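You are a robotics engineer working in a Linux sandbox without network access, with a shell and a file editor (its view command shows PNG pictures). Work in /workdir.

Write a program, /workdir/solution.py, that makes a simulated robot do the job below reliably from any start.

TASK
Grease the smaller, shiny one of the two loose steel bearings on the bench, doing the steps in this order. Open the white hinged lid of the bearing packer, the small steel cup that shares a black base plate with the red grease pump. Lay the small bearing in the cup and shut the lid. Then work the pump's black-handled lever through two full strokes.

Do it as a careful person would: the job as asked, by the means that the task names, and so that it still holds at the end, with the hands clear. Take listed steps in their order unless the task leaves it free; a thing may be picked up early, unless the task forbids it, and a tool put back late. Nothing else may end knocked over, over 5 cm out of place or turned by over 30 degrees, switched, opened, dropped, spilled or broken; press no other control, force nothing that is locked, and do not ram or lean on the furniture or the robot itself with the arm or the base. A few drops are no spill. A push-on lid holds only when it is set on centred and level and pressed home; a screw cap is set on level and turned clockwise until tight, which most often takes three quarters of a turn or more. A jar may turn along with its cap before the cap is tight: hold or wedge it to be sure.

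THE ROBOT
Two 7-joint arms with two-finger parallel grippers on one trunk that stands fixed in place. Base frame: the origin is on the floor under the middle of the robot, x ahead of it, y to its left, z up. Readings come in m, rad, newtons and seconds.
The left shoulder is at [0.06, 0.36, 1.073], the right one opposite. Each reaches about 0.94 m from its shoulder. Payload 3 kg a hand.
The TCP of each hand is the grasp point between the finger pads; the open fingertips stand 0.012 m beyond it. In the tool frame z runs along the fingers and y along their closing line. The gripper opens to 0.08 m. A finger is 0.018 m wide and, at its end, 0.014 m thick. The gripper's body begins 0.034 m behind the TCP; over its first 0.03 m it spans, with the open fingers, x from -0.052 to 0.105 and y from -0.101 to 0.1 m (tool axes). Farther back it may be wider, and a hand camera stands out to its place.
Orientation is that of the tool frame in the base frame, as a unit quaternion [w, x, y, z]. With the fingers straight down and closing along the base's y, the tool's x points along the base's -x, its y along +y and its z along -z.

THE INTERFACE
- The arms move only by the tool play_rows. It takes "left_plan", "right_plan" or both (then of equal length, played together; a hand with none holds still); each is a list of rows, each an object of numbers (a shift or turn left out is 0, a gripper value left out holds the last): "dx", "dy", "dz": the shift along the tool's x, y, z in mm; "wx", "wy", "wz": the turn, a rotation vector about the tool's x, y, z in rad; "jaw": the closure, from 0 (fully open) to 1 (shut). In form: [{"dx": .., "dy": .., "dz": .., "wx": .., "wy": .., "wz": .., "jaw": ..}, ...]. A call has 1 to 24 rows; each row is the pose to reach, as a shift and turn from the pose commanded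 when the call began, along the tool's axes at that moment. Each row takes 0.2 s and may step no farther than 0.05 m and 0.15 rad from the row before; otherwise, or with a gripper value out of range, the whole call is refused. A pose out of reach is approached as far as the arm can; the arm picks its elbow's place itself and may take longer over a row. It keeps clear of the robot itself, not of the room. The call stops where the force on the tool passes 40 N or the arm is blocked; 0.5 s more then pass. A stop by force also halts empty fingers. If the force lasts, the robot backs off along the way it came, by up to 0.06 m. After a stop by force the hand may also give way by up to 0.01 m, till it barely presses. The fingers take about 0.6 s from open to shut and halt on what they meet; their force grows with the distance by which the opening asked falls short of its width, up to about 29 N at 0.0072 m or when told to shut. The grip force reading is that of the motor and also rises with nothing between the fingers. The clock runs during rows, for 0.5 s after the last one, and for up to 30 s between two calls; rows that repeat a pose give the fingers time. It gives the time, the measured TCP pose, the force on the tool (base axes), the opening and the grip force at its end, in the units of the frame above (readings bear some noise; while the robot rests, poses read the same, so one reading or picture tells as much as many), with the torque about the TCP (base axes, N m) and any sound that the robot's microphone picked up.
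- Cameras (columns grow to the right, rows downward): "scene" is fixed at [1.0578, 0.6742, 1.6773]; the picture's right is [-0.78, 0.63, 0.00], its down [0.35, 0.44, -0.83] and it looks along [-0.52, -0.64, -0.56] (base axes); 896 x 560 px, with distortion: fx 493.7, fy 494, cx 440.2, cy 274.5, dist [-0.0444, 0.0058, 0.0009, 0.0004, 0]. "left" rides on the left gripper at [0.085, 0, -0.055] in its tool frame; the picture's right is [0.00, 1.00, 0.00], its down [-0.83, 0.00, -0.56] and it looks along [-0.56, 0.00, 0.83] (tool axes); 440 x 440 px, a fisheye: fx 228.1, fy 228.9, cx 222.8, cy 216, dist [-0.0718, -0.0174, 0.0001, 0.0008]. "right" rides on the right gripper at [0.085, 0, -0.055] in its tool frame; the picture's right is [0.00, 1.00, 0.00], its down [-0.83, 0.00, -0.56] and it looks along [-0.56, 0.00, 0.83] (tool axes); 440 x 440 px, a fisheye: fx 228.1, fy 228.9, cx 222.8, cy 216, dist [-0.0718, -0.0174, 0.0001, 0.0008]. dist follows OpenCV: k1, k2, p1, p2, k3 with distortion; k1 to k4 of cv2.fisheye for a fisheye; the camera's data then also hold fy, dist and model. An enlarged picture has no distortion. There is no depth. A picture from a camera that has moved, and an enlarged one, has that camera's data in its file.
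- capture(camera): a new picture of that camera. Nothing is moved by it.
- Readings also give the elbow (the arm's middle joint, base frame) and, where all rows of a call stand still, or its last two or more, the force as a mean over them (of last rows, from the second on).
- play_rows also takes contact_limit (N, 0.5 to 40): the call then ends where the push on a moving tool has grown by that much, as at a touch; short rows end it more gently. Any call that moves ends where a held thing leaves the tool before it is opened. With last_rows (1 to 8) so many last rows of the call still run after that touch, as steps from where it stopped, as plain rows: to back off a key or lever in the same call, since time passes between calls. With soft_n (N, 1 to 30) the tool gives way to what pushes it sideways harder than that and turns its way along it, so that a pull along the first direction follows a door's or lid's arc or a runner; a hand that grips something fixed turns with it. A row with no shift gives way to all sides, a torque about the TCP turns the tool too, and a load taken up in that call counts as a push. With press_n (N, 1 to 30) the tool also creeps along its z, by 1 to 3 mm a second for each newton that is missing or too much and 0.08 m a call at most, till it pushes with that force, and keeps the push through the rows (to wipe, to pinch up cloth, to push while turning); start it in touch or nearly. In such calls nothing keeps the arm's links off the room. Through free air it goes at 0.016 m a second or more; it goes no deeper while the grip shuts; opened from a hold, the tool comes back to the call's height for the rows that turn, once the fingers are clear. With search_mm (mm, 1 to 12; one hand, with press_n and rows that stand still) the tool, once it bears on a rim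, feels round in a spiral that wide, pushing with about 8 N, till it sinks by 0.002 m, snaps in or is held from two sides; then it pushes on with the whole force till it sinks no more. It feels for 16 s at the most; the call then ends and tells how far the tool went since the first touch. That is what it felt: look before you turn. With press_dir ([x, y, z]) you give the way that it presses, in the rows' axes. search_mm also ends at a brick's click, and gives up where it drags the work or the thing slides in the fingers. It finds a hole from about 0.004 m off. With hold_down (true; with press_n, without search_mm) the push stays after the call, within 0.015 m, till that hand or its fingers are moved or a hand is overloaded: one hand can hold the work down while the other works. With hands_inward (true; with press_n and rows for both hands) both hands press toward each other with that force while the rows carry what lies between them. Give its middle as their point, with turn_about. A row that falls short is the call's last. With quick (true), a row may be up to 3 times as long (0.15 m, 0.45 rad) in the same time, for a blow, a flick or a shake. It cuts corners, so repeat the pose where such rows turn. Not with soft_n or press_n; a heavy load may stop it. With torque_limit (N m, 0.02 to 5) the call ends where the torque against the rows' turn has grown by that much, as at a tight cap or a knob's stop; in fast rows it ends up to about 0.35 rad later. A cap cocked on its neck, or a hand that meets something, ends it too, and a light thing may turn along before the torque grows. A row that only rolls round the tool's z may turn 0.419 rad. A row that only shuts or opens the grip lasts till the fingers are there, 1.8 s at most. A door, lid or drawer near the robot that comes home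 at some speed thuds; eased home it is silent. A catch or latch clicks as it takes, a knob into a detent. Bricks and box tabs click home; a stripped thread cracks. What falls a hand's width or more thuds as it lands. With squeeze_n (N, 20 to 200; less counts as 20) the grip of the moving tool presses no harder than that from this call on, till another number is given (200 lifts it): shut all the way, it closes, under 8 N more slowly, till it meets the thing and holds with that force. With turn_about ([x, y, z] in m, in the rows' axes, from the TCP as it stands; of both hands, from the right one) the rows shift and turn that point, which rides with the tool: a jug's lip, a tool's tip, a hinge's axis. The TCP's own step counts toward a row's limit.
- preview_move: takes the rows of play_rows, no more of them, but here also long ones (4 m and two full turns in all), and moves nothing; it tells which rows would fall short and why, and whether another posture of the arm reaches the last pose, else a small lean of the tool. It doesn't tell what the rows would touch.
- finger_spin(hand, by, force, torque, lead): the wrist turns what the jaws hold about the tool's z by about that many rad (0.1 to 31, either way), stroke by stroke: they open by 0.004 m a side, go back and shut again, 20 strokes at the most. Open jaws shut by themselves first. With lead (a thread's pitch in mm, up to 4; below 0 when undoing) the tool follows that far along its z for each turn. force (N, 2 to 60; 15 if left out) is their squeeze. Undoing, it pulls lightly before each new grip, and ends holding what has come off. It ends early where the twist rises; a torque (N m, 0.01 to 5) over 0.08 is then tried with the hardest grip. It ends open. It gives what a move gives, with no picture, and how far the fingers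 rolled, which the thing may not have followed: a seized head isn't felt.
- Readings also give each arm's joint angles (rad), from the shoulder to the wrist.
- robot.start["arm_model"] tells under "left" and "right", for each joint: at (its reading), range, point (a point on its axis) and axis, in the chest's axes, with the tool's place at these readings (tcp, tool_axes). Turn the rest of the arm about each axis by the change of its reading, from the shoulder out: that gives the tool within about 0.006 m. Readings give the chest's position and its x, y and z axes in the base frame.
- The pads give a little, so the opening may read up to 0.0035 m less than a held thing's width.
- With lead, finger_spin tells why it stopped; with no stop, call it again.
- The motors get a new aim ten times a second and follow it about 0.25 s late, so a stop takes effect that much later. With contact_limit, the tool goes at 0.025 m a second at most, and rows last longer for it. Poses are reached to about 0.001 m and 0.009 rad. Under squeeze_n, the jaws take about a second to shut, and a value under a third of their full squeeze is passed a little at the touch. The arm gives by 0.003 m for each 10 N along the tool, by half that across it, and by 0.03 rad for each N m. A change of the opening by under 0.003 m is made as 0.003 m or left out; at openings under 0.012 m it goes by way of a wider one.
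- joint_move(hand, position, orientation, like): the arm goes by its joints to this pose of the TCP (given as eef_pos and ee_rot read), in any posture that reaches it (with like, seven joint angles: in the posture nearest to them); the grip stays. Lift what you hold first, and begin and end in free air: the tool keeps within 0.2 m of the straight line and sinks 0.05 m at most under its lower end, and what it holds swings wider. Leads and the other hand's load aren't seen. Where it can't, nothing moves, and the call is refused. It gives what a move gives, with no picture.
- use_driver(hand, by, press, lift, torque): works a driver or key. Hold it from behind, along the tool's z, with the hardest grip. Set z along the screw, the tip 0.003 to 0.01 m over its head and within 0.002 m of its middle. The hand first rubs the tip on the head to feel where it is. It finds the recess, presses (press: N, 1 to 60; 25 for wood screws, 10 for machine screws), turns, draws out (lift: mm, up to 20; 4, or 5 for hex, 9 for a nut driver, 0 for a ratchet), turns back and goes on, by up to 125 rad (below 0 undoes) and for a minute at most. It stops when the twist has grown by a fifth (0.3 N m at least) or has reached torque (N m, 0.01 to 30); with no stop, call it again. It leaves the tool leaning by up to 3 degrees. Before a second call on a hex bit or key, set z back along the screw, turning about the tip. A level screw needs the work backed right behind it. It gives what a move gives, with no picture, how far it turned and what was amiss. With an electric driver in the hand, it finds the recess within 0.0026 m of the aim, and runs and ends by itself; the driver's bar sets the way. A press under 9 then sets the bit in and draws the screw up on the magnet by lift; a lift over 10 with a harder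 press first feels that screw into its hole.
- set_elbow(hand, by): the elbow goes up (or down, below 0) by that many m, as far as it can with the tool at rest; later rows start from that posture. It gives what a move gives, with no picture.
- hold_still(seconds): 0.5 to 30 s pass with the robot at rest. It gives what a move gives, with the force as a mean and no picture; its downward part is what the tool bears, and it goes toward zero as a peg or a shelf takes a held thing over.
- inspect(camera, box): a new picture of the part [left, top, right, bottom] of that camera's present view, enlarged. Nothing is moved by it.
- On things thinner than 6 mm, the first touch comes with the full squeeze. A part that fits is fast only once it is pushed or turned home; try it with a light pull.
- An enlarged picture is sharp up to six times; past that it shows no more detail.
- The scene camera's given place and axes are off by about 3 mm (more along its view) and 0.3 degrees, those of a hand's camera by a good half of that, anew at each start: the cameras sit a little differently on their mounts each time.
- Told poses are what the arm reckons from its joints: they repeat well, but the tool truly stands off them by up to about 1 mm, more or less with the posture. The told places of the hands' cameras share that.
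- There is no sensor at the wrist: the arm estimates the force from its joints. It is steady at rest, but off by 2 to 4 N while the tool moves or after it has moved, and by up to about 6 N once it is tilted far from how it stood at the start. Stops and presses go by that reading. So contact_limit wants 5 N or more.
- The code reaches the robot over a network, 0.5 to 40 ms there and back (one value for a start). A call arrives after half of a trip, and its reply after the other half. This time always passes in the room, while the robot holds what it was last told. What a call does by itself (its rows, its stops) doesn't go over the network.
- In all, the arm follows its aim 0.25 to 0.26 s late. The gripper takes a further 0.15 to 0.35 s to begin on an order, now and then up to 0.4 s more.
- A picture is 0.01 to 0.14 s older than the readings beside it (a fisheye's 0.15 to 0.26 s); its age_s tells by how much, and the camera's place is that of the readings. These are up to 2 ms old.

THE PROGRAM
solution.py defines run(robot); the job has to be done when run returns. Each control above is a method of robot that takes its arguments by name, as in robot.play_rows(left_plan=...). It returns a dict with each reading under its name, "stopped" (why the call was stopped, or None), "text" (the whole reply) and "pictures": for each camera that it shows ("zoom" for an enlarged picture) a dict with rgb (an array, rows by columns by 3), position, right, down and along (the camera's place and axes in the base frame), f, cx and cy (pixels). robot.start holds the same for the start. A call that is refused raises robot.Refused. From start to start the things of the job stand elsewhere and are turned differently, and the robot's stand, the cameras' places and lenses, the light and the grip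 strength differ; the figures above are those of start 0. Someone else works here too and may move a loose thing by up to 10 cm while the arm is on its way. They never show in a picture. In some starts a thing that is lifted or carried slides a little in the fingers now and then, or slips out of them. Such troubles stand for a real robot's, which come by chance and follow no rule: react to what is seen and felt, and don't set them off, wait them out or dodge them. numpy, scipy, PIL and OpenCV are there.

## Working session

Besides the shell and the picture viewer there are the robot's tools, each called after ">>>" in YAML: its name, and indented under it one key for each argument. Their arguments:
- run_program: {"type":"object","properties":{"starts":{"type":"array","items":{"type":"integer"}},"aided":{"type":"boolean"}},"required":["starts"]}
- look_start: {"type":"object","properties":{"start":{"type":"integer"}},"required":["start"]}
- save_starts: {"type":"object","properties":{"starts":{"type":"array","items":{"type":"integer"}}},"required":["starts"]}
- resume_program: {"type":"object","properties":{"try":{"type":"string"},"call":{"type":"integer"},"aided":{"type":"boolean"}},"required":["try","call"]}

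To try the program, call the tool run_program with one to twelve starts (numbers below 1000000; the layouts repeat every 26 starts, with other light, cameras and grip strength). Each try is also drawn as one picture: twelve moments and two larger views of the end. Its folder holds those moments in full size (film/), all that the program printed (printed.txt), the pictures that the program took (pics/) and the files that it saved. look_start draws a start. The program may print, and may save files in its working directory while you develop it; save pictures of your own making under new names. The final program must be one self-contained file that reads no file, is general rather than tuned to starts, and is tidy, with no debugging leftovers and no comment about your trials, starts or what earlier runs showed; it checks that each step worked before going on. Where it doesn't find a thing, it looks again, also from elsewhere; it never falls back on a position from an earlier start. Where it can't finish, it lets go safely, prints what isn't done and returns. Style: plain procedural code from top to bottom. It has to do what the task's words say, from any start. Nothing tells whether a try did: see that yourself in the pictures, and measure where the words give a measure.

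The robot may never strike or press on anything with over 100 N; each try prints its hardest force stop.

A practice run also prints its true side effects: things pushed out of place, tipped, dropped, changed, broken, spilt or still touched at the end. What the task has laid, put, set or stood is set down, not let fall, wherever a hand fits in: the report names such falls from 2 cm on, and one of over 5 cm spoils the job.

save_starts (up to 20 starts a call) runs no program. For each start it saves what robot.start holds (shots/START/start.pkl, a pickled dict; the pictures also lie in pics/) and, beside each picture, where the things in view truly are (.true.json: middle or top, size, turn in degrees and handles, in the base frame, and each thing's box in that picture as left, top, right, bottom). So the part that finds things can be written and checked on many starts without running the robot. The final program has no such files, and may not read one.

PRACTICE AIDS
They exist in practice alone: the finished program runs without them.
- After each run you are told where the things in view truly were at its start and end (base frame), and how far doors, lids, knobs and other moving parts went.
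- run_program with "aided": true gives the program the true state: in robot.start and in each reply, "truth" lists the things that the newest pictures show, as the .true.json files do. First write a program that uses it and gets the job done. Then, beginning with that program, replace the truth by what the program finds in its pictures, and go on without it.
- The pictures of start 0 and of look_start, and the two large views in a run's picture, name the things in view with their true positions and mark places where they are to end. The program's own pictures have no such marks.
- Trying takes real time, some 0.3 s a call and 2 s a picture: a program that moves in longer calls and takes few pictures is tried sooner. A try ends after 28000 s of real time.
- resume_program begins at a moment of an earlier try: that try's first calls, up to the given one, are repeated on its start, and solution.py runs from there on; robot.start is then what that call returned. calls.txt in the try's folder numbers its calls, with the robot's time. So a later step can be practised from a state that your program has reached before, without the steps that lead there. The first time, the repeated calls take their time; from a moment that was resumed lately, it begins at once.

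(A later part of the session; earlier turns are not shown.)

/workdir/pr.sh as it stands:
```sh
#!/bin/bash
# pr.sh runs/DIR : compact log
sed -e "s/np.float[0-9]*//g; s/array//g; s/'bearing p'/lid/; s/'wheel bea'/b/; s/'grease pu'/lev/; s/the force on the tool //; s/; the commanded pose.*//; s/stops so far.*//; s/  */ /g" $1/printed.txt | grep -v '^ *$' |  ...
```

```bash
cd /workdir; for s in 1 4 21 23; do echo == $s; ./pr.sh runs/012_start$s | tail -30 | cut -c1-220; done
```

```text
== 1
 #9 capture left {lid: -0.0, b: ([0.768, 0.117, 0.907], 0), lev: -0.0}
choose_path [0.1s]: ('left', 52, ([ 0.56, 0.09, -0.03, 2.2 , -1.82, 0.47, -1.01]), (0.082))
 #10 t=13.4 play l n=1 p=[-0.0263 0.0504 0.1897] F=[0.9, -1.6, 1.4] w=0.08 g=0.1 
 #11 t=16.1 join l dj=0.04 p=[-0.1351 0.0397 0.1392] F=[2.1, -1.9, 1.6] w=0.08 g=0.0 
 #13 capture left {lid: -0.0, b: ([0.768, 0.117, 0.907], 0), lev: -0.0}
fit_packer [0.2s]: (([0.7515, 0.018 , 0.9 , 0.0007]), ('err mm/deg', ([ 1.5, -2. , -0. , 0. ])), (0.26))
lid_angle [0.3s]: 0.0
survey [2.2s]: left
choose_path [0.3s]: ('left', 22, ([ 0.54, 0.32, -0.03, 1.96, -0.95, 0.39, -1.81]), (0.012))
 #14 t=19.1 play l n=1 p=[-0.1429 0.0387 0.1465] F=[1.9, -1.7, 1.4] w=0.0519 g=0.0 
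 #15 t=21.1 join l dj=0.06 p=[-0.0871 0.0001 0.1148] F=[2.1, -1.5, 0.5] w=0.0519 g=0.0 
 #16 t=23.6 play l n=3 p=[-0.0551 0.0003 0.0773] F=[1.4, -1.7, 1.6] w=0.0519 g=0.1 
 #17 t=25.4 play l n=1 p=[-0.0548 0.0016 0.0765] F=[0.3, 0.8, 0.6] w=0.0299 g=17.9 
Traceback (most recent call last):
 File "solution.py", line 1009, in run
 try: _run(_Proxy(robot))
 ~~~~^^^^^^^^^^^^^^^
 File "solution.py", line 942, in run
 steps[0][0](job)
 ~~~~~~~~~~~^^^^^
 File "solution.py", line 702, in open_lid
 set_lid(job, LID_OPEN, np.radians(8))
 ~~~~~~~^^^^^^^^^^^^^^^^^^^^^^^^^^^^^^
 File "solution.py", line 692, in set_lid
 views = [look(job, swing_lid(job, goal))]
 ~~~~~~~~~^^^^^^^^^^^
 File "solution.py", line 679, in swing_lid
 nearly = sorted((job.lid, goal - 0.12 * way))[goal > 0]
 ~~~~~~~~~~~~~~~~~~~~~~~~~~~~~~~~~~~~^^^^^^^^^^
TypeError: list indices must be integers or slices, not numpy.bool
== 4
 #9 t=15.6 play l n=1 p=[-0.026 0.05 0.1898] F=[-1.2, -0.8, 1.2] w=0.08 g=0.1 
 #10 t=17.3 join l dj=0.01 p=[-0.0362 0.0524 0.2935] F=[1.3, 0.3, -0.1] w=0.08 g=0.1 
 #11 t=21.1 join l dj=0.12 p=[-0.1559 0.0502 0.1568] F=[1.1, 1.8, -1.9] w=0.08 g=0.0 
 #12 t=22.6 join l dj=0.11 p=[-0.1613 0.0396 0.1411] F=[2.1, 0.6, -0.6] w=0.08 g=0.1 
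 #14 capture left {lid: -0.0, b: ([0.851, 0.325, 0.907], 0), lev: -0.0}
fit_packer [0.3s]: (([0.7515, 0.069 , 0.9015, 0.0025]), ('err mm/deg', ([ 1.5, -1. , 1.5, 0.1])), (0.26))
lid_angle [0.5s]: 0.0
survey [2.5s]: left
choose_path [0.3s]: ('left', 22, ([ 0.43, 0.25, 0. , 2.06, -1. , 0.32, -1.83]), (0.012))
 #15 t=25.8 play l n=1 p=[-0.164 0.0389 0.1402] F=[2.0, 0.8, -0.6] w=0.052 g=0.0 
 #16 t=29.1 join l dj=0.03 p=[-0.087 0. 0.1155] F=[-0.2, 1.1, -1.6] w=0.052 g=0.0 
 #17 t=31.6 play l n=3 p=[-0.0547 -0.0006 0.0771] F=[-0.4, 1.5, 0.7] w=0.052 g=0.2 
 #18 t=33.3 play l n=1 p=[-0.0547 0.0008 0.077 ] F=[-0.7, 4.1, 1.2] w=0.0299 g=18.4 
Traceback (most recent call last):
 File "solution.py", line 1009, in run
 try: _run(_Proxy(robot))
 ~~~~^^^^^^^^^^^^^^^
 File "solution.py", line 942, in run
 steps[0][0](job)
 ~~~~~~~~~~~^^^^^
 File "solution.py", line 702, in open_lid
 set_lid(job, LID_OPEN, np.radians(8))
 ~~~~~~~^^^^^^^^^^^^^^^^^^^^^^^^^^^^^^
 File "solution.py", line 692, in set_lid
 views = [look(job, swing_lid(job, goal))]
 ~~~~~~~~~^^^^^^^^^^^
 File "solution.py", line 679, in swing_lid
 nearly = sorted((job.lid, goal - 0.12 * way))[goal > 0]
 ~~~~~~~~~~~~~~~~~~~~~~~~~~~~~~~~~~~~^^^^^^^^^^
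TypeError: list indices must be integers or slices, not numpy.bool
== 21
find_packer [0.7s]: (('err mm/deg', ([-6., -4., -0., 0.])), (0.82))
fit_packer [0.3s]: (([ 0.847 , 0.0185, 0.904 , -0.005 ]), ('err mm/deg', ([-3. , -1.5, 4. , -0.3])), (0.28))
choose_path [0.1s]: ('left', 50, ([ 0.17, 0.25, -0.01, 1.94, -0.57, 0.21, -2.46]), (0.042))
 #1 t=2.1 play l n=1 p=[-0.5336 0.0976 0.5475] F=[-0.2, 0.1, -0.1] w=0.0799 g=0.1 
 #2 t=7.1 join l dj=0.02 p=[-0.0817 0.2003 0.2014] F=[1.3, 1.5, 1.7] w=0.0799 g=0.0 
 #4 capture left {lid: -0.0, b: ([0.741, -0.039, 0.907], 0), lev: -0.0}
choose_path [0.1s]: ('left', 48, ([ 0.39, 0.62, 0.01, 1.28, -0.28, 0.77, -2.6 ]), (0.063))
 #5 t=8.9 play l n=1 p=[-0.0807 0.2004 0.2008] F=[1.5, 1.5, 1.0] w=0.0799 g=0.1 
 #6 t=10.9 join l dj=0.02 p=[-0.0256 0.05 0.1902] F=[0.4, 1.8, 1.3] w=0.0799 g=0.1 
 #8 capture left {lid: -0.0, b: ([0.741, -0.039, 0.907], 0), lev: -0.0}
choose_path [0.1s]: ('left', 51, ([-1.66, -0.63, 2.07, 2.07, 0.26, -0.04, -2.67]), (0.051))
 #9 t=12.7 play l n=1 p=[-0.0256 0.0499 0.19 ] F=[0.5, 1.6, 1.3] w=0.0799 g=0.0 
 #10 t=16.8 join l dj=0.13 p=[-0.1482 0.0402 0.1384] F=[1.4, 1.4, 1.9] w=0.0799 g=0.1 
 #12 capture left {lid: -0.0, b: ([0.741, -0.039, 0.907], 0), lev: -0.0}
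fit_packer [0.3s]: (([ 0.8513, 0.0208, 0.9005, -0. ]), ('err mm/deg', ([ 1.3, 0.8, 0.5, -0. ])), (0.27))
lid_angle [0.5s]: 0.0
survey [2.5s]: left
choose_path [0.4s]: ('left', 25, ([ 1.34, 0.93, -0.97, 1.75, 0.75, 0.02, -2.98]), (-0.011))
Stopped, as the lid is out of reach. Not done: open the lid, lay the small bearing in the cup, shut the lid, work the lever through two strokes.
 #13 t=24.2 join l dj=0.01 p=[-0.5376 0.0988 0.551 ] F=[1.6, -0.4, 0.3] w=0.0799 g=0.1 
== 23
choose_path [0.1s]: ('right', 52, ([ 0.1 , -0.04, -0.05, 2.39, -1.66, 0.69, -0.96]), (0.065))
 #9 t=10.1 play r n=1 p=[-0.0264 0.05 0.1899] F=[-0.3, 0.6, 0.0] w=0.08 g=0.1 
 #10 t=12.4 join r dj=0.02 p=[-0.1354 0.0402 0.1388] F=[-1.1, 0.0, -1.8] w=0.08 g=0.0 
 #12 capture right {lid: -0.0, b: ([0.771, -0.377, 0.907], 0), lev: -0.0}
fit_packer [0.3s]: (([ 0.687 , -0.5175, 0.9 , -0.7836]), ('err mm/deg', ([ 1. , -1.5, 0. , 0.1])), (0.26))
lid_angle [0.5s]: 0.0
survey [2.6s]: right
choose_path [0.4s]: ('right', 16, ([ 0.01, 0.11, -0.18, 2.09, -0.11, 0.8 , -2.46]), (0.005))
 #13 t=15.8 play r n=1 p=[-0.1315 0.0376 0.1327] F=[-1.2, 0.0, -1.8] w=0.052 g=0.1 
 #14 t=16.8 join r dj=0.00 p=[-0.1313 0.0379 0.2155] F=[-1.1, -0.1, -2.8] w=0.052 g=0.1 
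 #15 t=19.6 join r dj=0.03 p=[-0.0635 -0.0003 0.1262] F=[0.5, 1.8, -0.4] w=0.052 g=0.1 
 #16 t=22.1 play r n=3 p=[-0.0547 -0.0005 0.0772] F=[0.1, 0.5, -1.3] w=0.052 g=0.1 
 #17 t=23.7 play r n=1 p=[-0.0548 0.0002 0.0774] F=[1.3, 2.5, -1.8] w=0.0299 g=21.8 
Traceback (most recent call last):
 File "solution.py", line 1009, in run
 try: _run(_Proxy(robot))
 ~~~~^^^^^^^^^^^^^^^
 File "solution.py", line 942, in run
 steps[0][0](job)
 ~~~~~~~~~~~^^^^^
 File "solution.py", line 702, in open_lid
 set_lid(job, LID_OPEN, np.radians(8))
 ~~~~~~~^^^^^^^^^^^^^^^^^^^^^^^^^^^^^^
 File "solution.py", line 692, in set_lid
 views = [look(job, swing_lid(job, goal))]
 ~~~~~~~~~^^^^^^^^^^^
 File "solution.py", line 679, in swing_lid
 nearly = sorted((job.lid, goal - 0.12 * way))[goal > 0]
 ~~~~~~~~~~~~~~~~~~~~~~~~~~~~~~~~~~~~^^^^^^^^^^
TypeError: list indices must be integers or slices, not numpy.bool
```

```bash
cd /workdir; cat src/a_head.py src/d_steps.py src/z_dev.py
```

```text
"""Grease the small bearing: open the packer, lay the bearing in, shut the lid, pump twice.

The packer's frame has its origin on the bench under the middle of the cup. Its x axis runs from
the lid's tab to the hinge, its y axis away from the pump, its z axis up. Lengths are in metres.
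"""
from itertools import islice, product
from types import SimpleNamespace

import cv2
import numpy as np
from scipy import ndimage
from scipy.spatial.transform import Rotation

X, Y, Z = np.eye(3)
HANDS = ("left", "right")

# The packer, in its own frame. A box is its middle and its half sizes.
PLATE = np.array([[0.005, -0.065, 0.005], [0.065, 0.125, 0.005]])
CUP = np.array([[0.0, 0.0, 0.055], [0.033, 0.033, 0.009]])
CUP_FLOOR, CUP_RIM = 0.050, 0.064
PEDESTAL_RADIUS, PEDESTAL_TOP = 0.046, 0.046
PUMP, PUMP_RADIUS, PUMP_TOP = np.array([0.0, -0.13, 0.0]), 0.033, 0.172

# The shut lid, from its hinge.
HINGE = np.array([0.042, 0.0, 0.072])
LID = np.array([[-0.042, 0.0, 0.002], [0.035, 0.035, 0.006]])
TAB = np.array([[-0.089, 0.0, 0.005], [0.013, 0.015, 0.003]])
TAB_PINCH = np.array([-0.097, 0.0, 0.005])
LID_OPEN = np.radians(105)

# The lever rests raised by LEVER_REST and is pushed down through LEVER_STROKE.
PIVOT = np.array([0.03, -0.13, 0.205])
LEVER_REST, LEVER_STROKE = np.radians(28), np.radians(30)
HANDLE_END, HANDLE_RADIUS, HANDLE_GRIP = 0.21, 0.011, 0.185

# The small bearing and its red seal.
BEARING_RADIUS, BEARING_HEIGHT = 0.024, 0.014
SEAL_INNER, SEAL_MIDDLE, SEAL_OUTER = 0.0135, 0.0163, 0.0191
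BEARING_SEEN = 0.1

# Taking it: the depth of the grip, the fingers' openings, and sidesteps on the way to the cup.
GRIP_DEPTH, HOVER, OVER_CUP, PICK_OPENING, DROP_OPENING = 0.011, 0.075, 0.035, 0.072, 0.056
PAIRS, LID_PUSH = 40, 9.0
LOOKOUTS = (((-0.06, 0.20, 0.30), (0, 0.10, 0)), ((0.02, 0.05, 0.28), (0, -0.02, 0)),
            ((-0.14, 0.04, 0.24), (0, -0.02, 0)))
CUP_LOOKOUT = ((-0.04, 0.04, 0.24), (0, 0, CUP_RIM))
DETOURS = np.array([(0, 0, 0), (-0.05, 0, 0), (-0.1, 0, 0.02), (0, 0.05, 0.02), (0, 0, 0.04), (0, 0, 0.1)])
ATTEMPTS, STROKES, TAB_OPENING, HANDLE_OPENING = 3, 2, 0.052, 0.06

# The hand, in the tool frame. Balls (x, y, z, radius) stand in for its shape.
FULL_OPENING, FINGER_TIP, FINGER_HALF_WIDTH, PALM = 0.08, 0.012, 0.009, -0.034
CAMERA_PLACE, CAMERA_VIEW = np.array([0.085, 0.0, -0.055]), np.array([-0.56, 0.0, 0.83])
FINGER_BALLS = np.array([(0, side * y, z, r) for side in (-1, 1) for y, z, r in
                         ((0.007, 0.003, 0.010), (0.011, -0.012, 0.011), (0.016, -0.026, 0.012))])
HAND_BALLS = np.array(
    [(x, y, -0.046, 0.012) for x in (-0.012, 0.012) for y in np.linspace(-0.09, 0.09, 11)]
    + [(0, y, -0.074, 0.03) for y in np.linspace(-0.076, 0.076, 7)]
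    + [(-0.038, y, z, 0.016) for y in (-0.009, 0.009) for z in (-0.048, -0.07)]
    + [(0.094, 0, -0.068, 0.022), (0.062, 0, -0.09, 0.014)]
    + [(0, 0, z, 0.055) for z in (-0.135, -0.19, -0.235)]
    + [(0.045, 0.045, -0.135, 0.03), (-0.045, -0.045, -0.135, 0.03)])
WRIST_REACH = 0.719

# The cells, in the packer's frame, in which other things on the bench are mapped.
CELL, MAP_CORNER, MAP_SHAPE = 0.01, np.array([-0.35, -0.6, 0.005]), (75, 140, 30)


class Unfinished(Exception):
    """The job cannot be carried on."""


# ---------------------------------------------------------------- geometry

def turn(axis, angle):
    """Rotation matrices about one axis, for an angle or an array of angles."""
    k = np.cross(np.eye(3), axis / np.linalg.norm(axis))
    angle = np.asarray(angle, float)[..., None, None]
    return np.eye(3) + np.sin(angle) * k + (1 - np.cos(angle)) * (k @ k)


def unit(vectors):
    return vectors / np.linalg.norm(vectors, axis=-1, keepdims=True)


def tool_axes(yaw, lean):
    """Fingers down, closing level, camera toward yaw; lean swings the fingertips that way too."""
    return turn(Z, yaw) @ turn(-Y, lean) @ np.diag([1.0, -1.0, -1.0])


def to_base(packer, points):
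    """From the frame of a packer (x, y, z, heading) to the base frame."""
    return packer[:3] + points @ turn(Z, packer[3]).T


def to_packer(packer, points):
    return (points - packer[:3]) @ turn(Z, packer[3])


def on_lid(points, angle):
    """Where points of the shut lid are when it is open by that angle."""
    return HINGE + (turn(Y, angle) @ points[..., None])[..., 0]


def on_lever(radius, pushed):
    """The point that far out along the lever when it is pushed down by that angle."""
    return PIVOT - (turn(Y, LEVER_REST - pushed) @ X) * np.asarray(radius)[..., None]


def box_distance(points, box):
    beyond = np.abs(points - box[0]) - box[1]
    return np.linalg.norm(np.maximum(beyond, 0), axis=-1) + np.minimum(beyond.max(-1), 0)


def post_distance(points, foot, radius, top):
    out = np.linalg.norm((points - foot)[..., :2], axis=-1) - radius
    up = points[..., 2] - top
    return np.hypot(np.maximum(out, 0), np.maximum(up, 0)) + np.minimum(np.maximum(out, up), 0)


def rod_distance(points, start, end, radius):
    share = np.clip((points - start) @ (end - start) / np.sum((end - start) ** 2), 0, 1)
    return np.linalg.norm(points - start - share[..., None] * (end - start), axis=-1) - radius


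def packer_distance(points, lid, lever=True):
    """Distance from points in the packer's frame to the packer, its pump and maybe the lever."""
    from_hinge = (points - HINGE) @ turn(Y, lid)
    distances = [box_distance(points, PLATE), box_distance(points, CUP),
                 box_distance(from_hinge, LID), box_distance(from_hinge, TAB),
                 post_distance(points, 0, PEDESTAL_RADIUS, PEDESTAL_TOP),
                 post_distance(points, PUMP, PUMP_RADIUS, PUMP_TOP),
                 post_distance(points, PIVOT, 0.015, PIVOT[2])]
    if lever:
        distances.append(rod_distance(points, PIVOT, on_lever(HANDLE_END, 0), HANDLE_RADIUS))
    return np.min(distances, axis=0)
# ---------------------------------------------------------------- looking

def look(job, camera):
    if camera in HANDS:
        job.now = job.robot.hold_still(seconds=0.5)
    return read_picture(job.robot.capture(camera=camera)["pictures"][camera])


def look_from(job, eye, target):
    """A list with the view from one place of the packer's frame at another; empty if out of reach."""
    eye, target = to_base(job.packer, np.array([eye, target], float))
    yaws, leans = np.radians(np.mgrid[-60:61:15, 0:76:7.5].reshape(2, -1))
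    tools = tool_axes(job.packer[3] + yaws, leans)
    off_axis = np.arccos(tools @ unit(CAMERA_VIEW) @ unit(target - eye))
    hand, _, posture, margin = choose_path(job, [(eye - tools @ CAMERA_PLACE, tools, job.lid)], FULL_OPENING,
                                           0.02 * off_axis ** 2 + 0.005 * np.abs(yaws), [job.hand])
    if margin < 0.015:
        return []
    reach(job, hand, posture, FULL_OPENING)
    return [look(job, hand)]


def look_around(job):
    """Views of the packer and the bench beside it from several sides, one after the other."""
    for eye, target in LOOKOUTS:
        yield from look_from(job, eye, target)


def search_packer(job):
    """Find the packer; failing that, swing the hands' cameras to either side and look again."""
    views = [read_picture(raw) for raw in job.robot.start["pictures"].values()]
    for swing in (0.5, -0.5, None):
        packer, likeness = find_packer(views)
        if likeness > 0.55:
            return fit_packer(views, packer, (0.008, 0.004))[0], views
        if swing is None:
            raise Unfinished("the bearing packer was not found")
        views = [look(job, "scene")]
        for hand in HANDS:
            place, tool = job.aim[hand]
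            move(job, hand, place, turn(Z, swing) @ tool)
            views.append(look(job, hand))
            move(job, hand, place, tool)


def survey(job):
    """Find the packer, map what else stands near it and measure it from close by."""
    job.packer, job.views = search_packer(job)
    job.clutter = map_clutter(job.views, job.packer, job.packer[:3])
    free_side = to_base(job.packer, 0.1 * Y)
    job.hand = min(HANDS, key=lambda hand: np.linalg.norm(job.arms[hand].points[0] - free_side))
    close = list(look_around(job))
    if len(close) < 2:
        raise Unfinished("the bearing packer is out of reach")
    job.packer, contrast = fit_packer(close, job.packer, (0.004, 0.002))
    if contrast < 0.12:
        raise Unfinished("the bearing packer could not be measured")
    job.lid = lid_angle(close, job.packer)
    job.views += close


# ---------------------------------------------------------------- the lid

def tab_places(job, angles):
    return to_base(job.packer, on_lid(TAB_PINCH, angles))


def ease_lid(job, hand, tool, angles):
    """Take the pinched lid on in small steps until it bears against its stop."""
    for place in tab_places(job, angles):
        onward = unit(place - job.aim[hand][0])
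        if not move(job, hand, place, tool, step=0.001) or force_now(job, hand) @ onward < -LID_PUSH:
            break


def swing_lid(job, goal):
    """Pinch the lid's tab from its sides, take it round the hinge to its stop and let go."""
    yaws, leans = np.radians(np.mgrid[0:181:180, -70:71:5].reshape(2, -1))
    tools = tool_axes(job.packer[3] + yaws, leans)
    angles = np.linspace(job.lid, goal, 8)
    tabs = tab_places(job, angles)
    stops = [(tabs[0] - 0.05 * tools[..., 2], tools, job.lid), *zip(tabs, [tools] * 8, angles),
             (tabs[-1] - 0.06 * tools[..., 2], tools, goal)]
    costs = 0.008 * np.abs(leans - 0.8) + 0.003 * yaws
    hand, best, posture, margin = choose_path(job, stops, TAB_OPENING, costs, fingers=False)
    if margin < 0:
        raise Unfinished("the lid is out of reach")

    reach(job, hand, posture, TAB_OPENING)
    tool, way = tools[best], 1 if goal > 0 else -1
    if move(job, hand, tabs[0], tool, contact_limit=10):
        set_opening(job, hand, 0.0, squeeze_n=20)
        nearly = sorted((job.lid, goal - 0.12 * way))[goal > 0]
        if abs(opening_now(job, hand) - 2 * TAB[1, 1]) < 0.005 and play(
                job, hand, [(tab, tool) for tab in tab_places(job, np.linspace(job.lid, nearly, 24))]):
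            ease_lid(job, hand, tool, np.arange(nearly, goal + 0.1 * way, 0.02 * way)[1:])
        job.aim[hand] = pose_now(job, hand)
        set_opening(job, hand, TAB_OPENING, squeeze_n=200)
    back_off(job, hand, 0.06)
    return hand


def set_lid(job, goal, slack):
    """Swing the lid until it is seen to stay at that opening."""
    for _ in range(ATTEMPTS):
        views = [look(job, swing_lid(job, goal))]
        job.lid = lid_angle(views, job.packer)
        if abs(job.lid - goal) > slack:
            job.lid = lid_angle(views + list(look_around(job)), job.packer)
        if abs(job.lid - goal) <= slack:
            return
    raise Unfinished(f"the lid stays at {np.degrees(job.lid):.0f} degrees")


def open_lid(job):
    set_lid(job, LID_OPEN, np.radians(8))


def shut_lid(job):
    set_lid(job, 0.0, np.radians(2))


# ---------------------------------------------------------------- the bearing

def search_bearing(job):
    """Look for the small bearing with all cameras, and then from other places."""
    views, elsewhere = [look(job, camera) for camera in ("scene", *HANDS)], look_around(job)
    while views:
        top = find_bearing(views, job.packer, job.packer, 0.7)
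        if top is not None:
            return top
        views = list(islice(elsewhere, 1))
    raise Unfinished("the small bearing was not found")


def locate_bearing(job):
    """Find the small bearing, and look down on it to see how much room it has."""
    top = search_bearing(job)
    below = to_packer(job.packer, top)
    views = look_from(job, below + [0.02, 0, 0.29], below)
    closer = find_bearing(views, job.packer, top, 0.12) if views else None
    top = top if closer is None else closer
    job.views += views
    job.clutter = map_clutter(job.views, job.packer, top)
    return top


def finger_drop(leans):
    """How far the lowest corner of the fingers lies under the TCP."""
    return FINGER_TIP * np.cos(leans) + FINGER_HALF_WIDTH * np.abs(np.sin(leans))


def plan_carry(job, top):
    """Choose a hand and a way to pick the bearing up and take it, level, to above the cup."""
    leans, yaws = np.radians(np.mgrid[-22.5:46:7.5, -180:180:15].reshape(2, -1))
    yaws += job.packer[3]
    tools = tool_axes(yaws, leans)
    picks = top + (finger_drop(leans) - GRIP_DEPTH)[:, None] * Z
    drops = to_base(job.packer, (finger_drop(leans) + CUP_RIM)[:, None] * Z)
    detours = np.tile(DETOURS @ turn(Z, job.packer[3]).T, (PAIRS, 1))
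    plans = []
    for hand in HANDS:
        stops = [(picks + rise * Z, tools, job.lid) for rise in (HOVER, HOVER / 2, 0)]
        hovers, at_pick = rate_paths(job, hand, stops, PICK_OPENING)
        at_drop = rate_paths(job, hand, [(drops, tools, job.lid)], DROP_OPENING, fingers=False)[1]

        # Pair each grip with each release of the same lean, and keep the most promising pairs.
        pick, drop = np.nonzero(leans[:, None] == leans)
        swings = (yaws[drop] - yaws[pick] + np.pi) % (2 * np.pi) - np.pi
        costs = (risk(at_pick[pick]) + risk(at_drop[drop]) + 0.002 * np.abs(swings)
                 + 0.008 * np.abs(leans[pick] - 0.35) + 0.003 * (hand != job.hand)
                 + 0.001 * np.abs(hovers[pick] - joints_now(job, hand)).max(1))
        kept = np.repeat(np.argsort(costs)[:PAIRS], len(DETOURS))
        pick, drop, swings, costs = pick[kept], drop[kept], swings[kept], costs[kept]

        starts, ends = picks[pick] + HOVER * Z, drops[drop] + OVER_CUP * Z
        stops = [(starts + share * (ends - starts) + np.sin(np.pi * share) * detours,
                  tool_axes(yaws[pick] + share * swings, leans[pick]), job.lid)
                 for share in np.linspace(0, 1, 13)]
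        on_way = rate_paths(job, hand, stops, DROP_OPENING, near=hovers[pick])[1]
        costs += risk(on_way) + 0.02 * np.linalg.norm(detours, axis=1)
        best = np.argmin(costs)
        plans.append(SimpleNamespace(
            cost=costs[best], margin=min(at_pick[pick[best]], at_drop[drop[best]], on_way[best]),
            hand=hand, posture=hovers[pick[best]], fingers=finger_drop(leans[pick[best]]),
            way=[(places[best], axes[best]) for places, axes, _ in stops]))
    return min(plans, key=lambda plan: plan.cost)


def holds_bearing(job, hand):
    return abs(opening_now(job, hand) - 2 * BEARING_RADIUS) < 0.008


def pick_bearing(job, plan, top):
    """Come down on the bearing, checking on the way that it still lies there, and grip it."""
    hand = plan.hand
    reach(job, hand, plan.posture, PICK_OPENING)
    for above in (0.025, 0.0):
        top = find_bearing([look(job, hand)], job.packer, top, 0.016)
        if top is None:
            break
        place = top + (plan.fingers - GRIP_DEPTH + above) * Z
        move(job, hand, place, step=0.004, contact_limit=8)
        if np.linalg.norm(pose_now(job, hand)[0] - place) > 0.006:
            break
    else:
        set_opening(job, hand, 0.0)
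        if holds_bearing(job, hand):
            return True
        set_opening(job, hand, PICK_OPENING)
    move(job, hand, *plan.way[0])
    return False


def put_back(job, plan, grip_pose):
    """Go back along the carrying way and set the bearing down where it was taken."""
    here = job.aim[plan.hand][0]
    nearest = np.argmin([np.linalg.norm(place - here) for place, _ in plan.way])
    play(job, plan.hand, plan.way[nearest::-1])
    move(job, plan.hand, *grip_pose, step=0.004, contact_limit=8)
    set_opening(job, plan.hand, PICK_OPENING)
    move(job, plan.hand, *plan.way[0])


def lower_into_cup(job, plan):
    """Centre the held bearing by sight and lower it until the fingers are just over the rim."""
    hand = plan.hand
    for above in (0.012, 0.0015):
        place, views = job.aim[hand][0], [look(job, hand)]
        top = fit_bearing(views, place + (GRIP_DEPTH - plan.fingers) * Z)
        if top is None:
            return False
        place = place + (job.packer[:3] - top) * [1, 1, 0]
        move(job, hand, place, step=0.002)
        place[2] = job.packer[2] + CUP_RIM + plan.fingers + above
        move(job, hand, place, step=0.002, contact_limit=6)
        if not holds_bearing(job, hand):
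            return False
    return pose_now(job, hand)[0][2] - place[2] < 0.004


def carry_bearing(job, plan):
    """Take the gripped bearing to the cup and let it go there; if that fails, put it back."""
    hand, grip_pose = plan.hand, job.aim[plan.hand]
    if play(job, hand, plan.way) and holds_bearing(job, hand) and lower_into_cup(job, plan):
        set_opening(job, hand, DROP_OPENING)
        move(job, hand, *plan.way[-1], step=0.01)
    elif holds_bearing(job, hand):
        put_back(job, plan, grip_pose)
    else:
        move(job, hand, job.aim[hand][0] + OVER_CUP * Z, contact_limit=8)


def bearing_in_cup(job, hand):
    """Whether the hand's camera shows the bearing lying flat on the floor of the cup."""
    views, seat = [look(job, hand)], to_base(job.packer, (CUP_FLOOR + BEARING_HEIGHT) * Z)
    top = find_bearing(views, job.packer, seat, 0.012)
    top = None if top is None else fit_bearing(views, top)
    return top is not None and np.all(np.abs(to_packer(job.packer, top) - to_packer(job.packer, seat))
                                      < [0.01, 0.01, 0.0045])


def lay_bearing(job):
    for _ in range(3 * ATTEMPTS):
        top = locate_bearing(job)
        if np.linalg.norm((top - job.packer[:3])[:2]) < 0.012 and look_from(job, *CUP_LOOKOUT):
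            if bearing_in_cup(job, job.hand):
                return
        plan = plan_carry(job, top)
        if plan.margin < -0.008:
            raise Unfinished("there is no room to take the small bearing")
        if pick_bearing(job, plan, top):
            carry_bearing(job, plan)
            if bearing_in_cup(job, plan.hand):
                return
    raise Unfinished("the small bearing could not be got into the cup")


# ---------------------------------------------------------------- the lever

def handle_pose(packer, yaw, lean, pushed):
    """The pose that pinches the handle with its end against the palm, so that it cannot creep."""
    slant = LEVER_REST + lean * np.cos(yaw)
    depth = -PALM - (HANDLE_END - HANDLE_GRIP) * np.sin(slant) - HANDLE_RADIUS * np.cos(slant)
    tool = turn(Y, -pushed) @ tool_axes(yaw, lean)
    place = on_lever(HANDLE_GRIP, pushed) + depth[..., None] * tool[..., 2]
    return to_base(packer, place), turn(Z, packer[3]) @ tool


def lever_angle(job, hand, grip):
    """How far the lever is pushed down, going by the hand that holds it."""
    (out, _, up), (rest_out, _, rest_up) = (
        to_packer(job.packer, place) - PIVOT
        for place in (pose_now(job, hand)[0], handle_pose(job.packer, *grip, 0.0)[0]))
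    return np.arctan2(rest_up, -rest_out) - np.arctan2(up, -out)


def holds_handle(job, hand):
    return HANDLE_RADIUS < opening_now(job, hand) < 2.5 * HANDLE_RADIUS


def swing_lever(job, hand, grip, angles, **options):
    return play(job, hand, [handle_pose(job.packer, *grip, pushed) for pushed in angles], **options)


def stroke(job, hand, grip):
    """Push the lever down until its stop is felt and raise it again. True for a full stroke."""
    pushed, nudge = 0.9 * LEVER_STROKE, np.radians(0.8)
    going = swing_lever(job, hand, grip, np.linspace(0, pushed, 16))
    deepest = lever_angle(job, hand, grip)
    while going and pushed < 1.6 * LEVER_STROKE:
        pushed += nudge
        going = swing_lever(job, hand, grip, [pushed], step=0.0012)
        gain = lever_angle(job, hand, grip) - deepest
        deepest += max(gain, 0)
        going = going and (gain > 0.45 * nudge or deepest < 0.93 * LEVER_STROKE)
    full = holds_handle(job, hand) and deepest > 0.93 * LEVER_STROKE
    swing_lever(job, hand, grip, np.linspace(deepest, -0.005, 16))
    return full and lever_angle(job, hand, grip) < 0.04 * LEVER_STROKE


def work_lever(job):
    """Take the lever by its handle, work it through the strokes and let go."""
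    yaws, leans = np.radians(np.mgrid[0:181:180, -10:11:5].reshape(2, -1))
    places, tools = handle_pose(job.packer, yaws, leans, 0.0)
    stops = [(places - 0.06 * tools[..., 2], tools, job.lid)]
    stops += [(*handle_pose(job.packer, yaws, leans, share * LEVER_STROKE), job.lid) for share in (0, 0.5, 1)]
    costs, strokes = 0.02 * np.abs(leans * np.cos(yaws) - 0.09), 0
    for _ in range(ATTEMPTS):
        hand, best, posture, margin = choose_path(job, stops, HANDLE_OPENING, costs, lever=False)
        if margin < 0:
            raise Unfinished("the lever is out of reach")
        reach(job, hand, posture, HANDLE_OPENING)
        move(job, hand, places[best], tools[best], step=0.004, contact_limit=12)
        set_opening(job, hand, 0.0)
        while strokes < STROKES and holds_handle(job, hand) and stroke(job, hand, (yaws[best], leans[best])):
            strokes += 1
        set_opening(job, hand, HANDLE_OPENING)
        back_off(job, hand, 0.06)
        if strokes == STROKES:
            return
    raise Unfinished(f"the lever made only {strokes} full strokes")


# ---------------------------------------------------------------- the job

def run(robot):
    job = SimpleNamespace(robot=robot, now=robot.start, packer=None, lid=0.0)
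    job.arms = {hand: read_arm(robot.start, hand) for hand in HANDS}
    job.aim = {hand: pose_now(job, hand) for hand in HANDS}
    steps = [(survey, "find the packer"), (open_lid, "open the lid"),
             (lay_bearing, "lay the small bearing in the cup"), (shut_lid, "shut the lid"),
             (work_lever, "work the lever through two strokes")]
    try:
        while steps:
            steps[0][0](job)
            steps.pop(0)
        print("The bearing is greased.")
    except (Unfinished, robot.Refused) as trouble:
        print(f"Stopped, as {trouble}. Not done: {', '.join(name for _, name in steps)}.")
    try:
        for hand in HANDS if job.packer is not None else ():
            go_home(job, hand)
    except (Unfinished, robot.Refused) as trouble:
        print(f"The arms are not back at rest, as {trouble}.")


# ======================= development logging only
import time as _time, functools as _ft, traceback as _tb
np.set_printoptions(precision=4, suppress=True, linewidth=200)
_T = {}; _N = [0]; _JOB = []
def _note(r):
    for t in (r.get('truth') or []): _T[t['name']] = t
def _truth():
    return {k[:9]: (v.get('now') if 'now' in v else (v.get('centre'), v.get('tilt'))) for k, v in _T.items() if k in ('bearing packer lid', 'grease pump lever', 'wheel bearing')}
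class _Proxy:
    def __init__(s, robot): s._r = robot; s.start = robot.start; s.Refused = robot.Refused; _note(robot.start)
    def __getattr__(s, name):
        def call(**kw):
            _N[0] += 1
            try: r = getattr(s._r, name)(**kw)
            except s.Refused as e:
                print(f'  #{_N[0]} {name} REFUSED {e}'); raise
            _note(r)
            if name in ('play_rows', 'joint_move'):
                h = kw.get('hand') or ('left' if 'left_plan' in kw else 'right')
                extra = [l for l in r['text'].split('\n') if l and not l.startswith(('left_', 'right_', 'chest', 't:', 'left joints', 'right joints', 'stopped in'))]
                p = np.array(r[h + '_eef_pos'])
                if _JOB and _JOB[0].packer is not None: p = to_packer(_JOB[0].packer, p)
                dj = f" dj={np.abs(np.array(r[h + '_joint angles']) - kw['like']).max():.2f}" if name == 'joint_move' else f" n={len(kw[h + '_plan'])}"
                print(f"  #{_N[0]} t={r['t']:.1f} {name[:4]} {h[0]}{dj} p={p} F={r[h + '_ft_force']} w={r[h + '_grip_width']} g={r[h + '_grip_force']}", r['stopped'] or '', ' '.join(extra)[:160])
            elif name == 'capture': print(f"  #{_N[0]} capture {kw['camera']}", _truth() if r.get('truth') else '')
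            return r
        return call
def _log(name, show):
    f = globals()[name]
    @_ft.wraps(f)
    def g(*a, **k):
        if a and hasattr(a[0], 'robot') and not _JOB: _JOB.append(a[0])
        t = _time.process_time(); out = f(*a, **k)
        print(f'{name} [{_time.process_time() - t:.1f}s]:', show(out, *a)); return out
    globals()[name] = g
def _perr(p):
    if 'packer cup' not in _T or p is None: return p
    c = _T['packer cup']; return 'err mm/deg', ((p - [*c['top'][:2], 0.9, np.radians(c['yaw'] + 90)]) * [1000, 1000, 1000, 57.3]).round(1)
def _berr(b):
    if 'wheel bearing' not in _T or b is None: return b
    return b, 'err mm', ((b - _T['wheel bearing']['centre'] - 0.007 * Z) * 1000).round(1)
_LAST = [0, 0]; _climb = climb
def climb(*a):
    o = _climb(*a); _LAST[:] = round(float(o[1]), 2), o[0]; return o
_log('survey', lambda o, job: job.hand)
_log('find_packer', lambda o, *a: (_perr(o[0]), round(o[1], 2)))
_log('fit_packer', lambda o, *a: (o[0], _perr(o[0]), round(o[1], 2)))
_log('lid_angle', lambda o, *a: round(np.degrees(o), 1))
_log('find_bearing', lambda o, *a: (_berr(o), _LAST[0]))
_log('fit_bearing', lambda o, *a: (_berr(o), 'moved', ((_LAST[1][:3] - a[1]) * 1000).round(1), 'tilt', _LAST[1][3:].round(2), _LAST[0]))
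_log('choose_path', lambda o, *a: (o[0], int(o[1]), o[2].round(2), round(o[3], 3)))
_log('plan_carry', lambda o, job, top: (o.hand, 'margin', round(o.margin, 3), 'lean', round(np.degrees(np.arcsin(o.way[0][1][2, 0]))), 'yaws', [round(np.degrees(np.arctan2(w[1][1, 1], w[1][0, 1]) + np.pi / 2 - job.packer[3])) for w in (o.way[0], o.way[-1])], 'mid', to_packer(job.packer, o.way[6][0]), 'bearing', to_packer(job.packer, top)))
for _n in ('pick_bearing', 'bearing_in_cup', 'stroke'): _log(_n, lambda o, *a: o)
_run = run
def run(robot):
    try: _run(_Proxy(robot))
    except Exception: print(_tb.format_exc())
    print(' ' * 3000)
```

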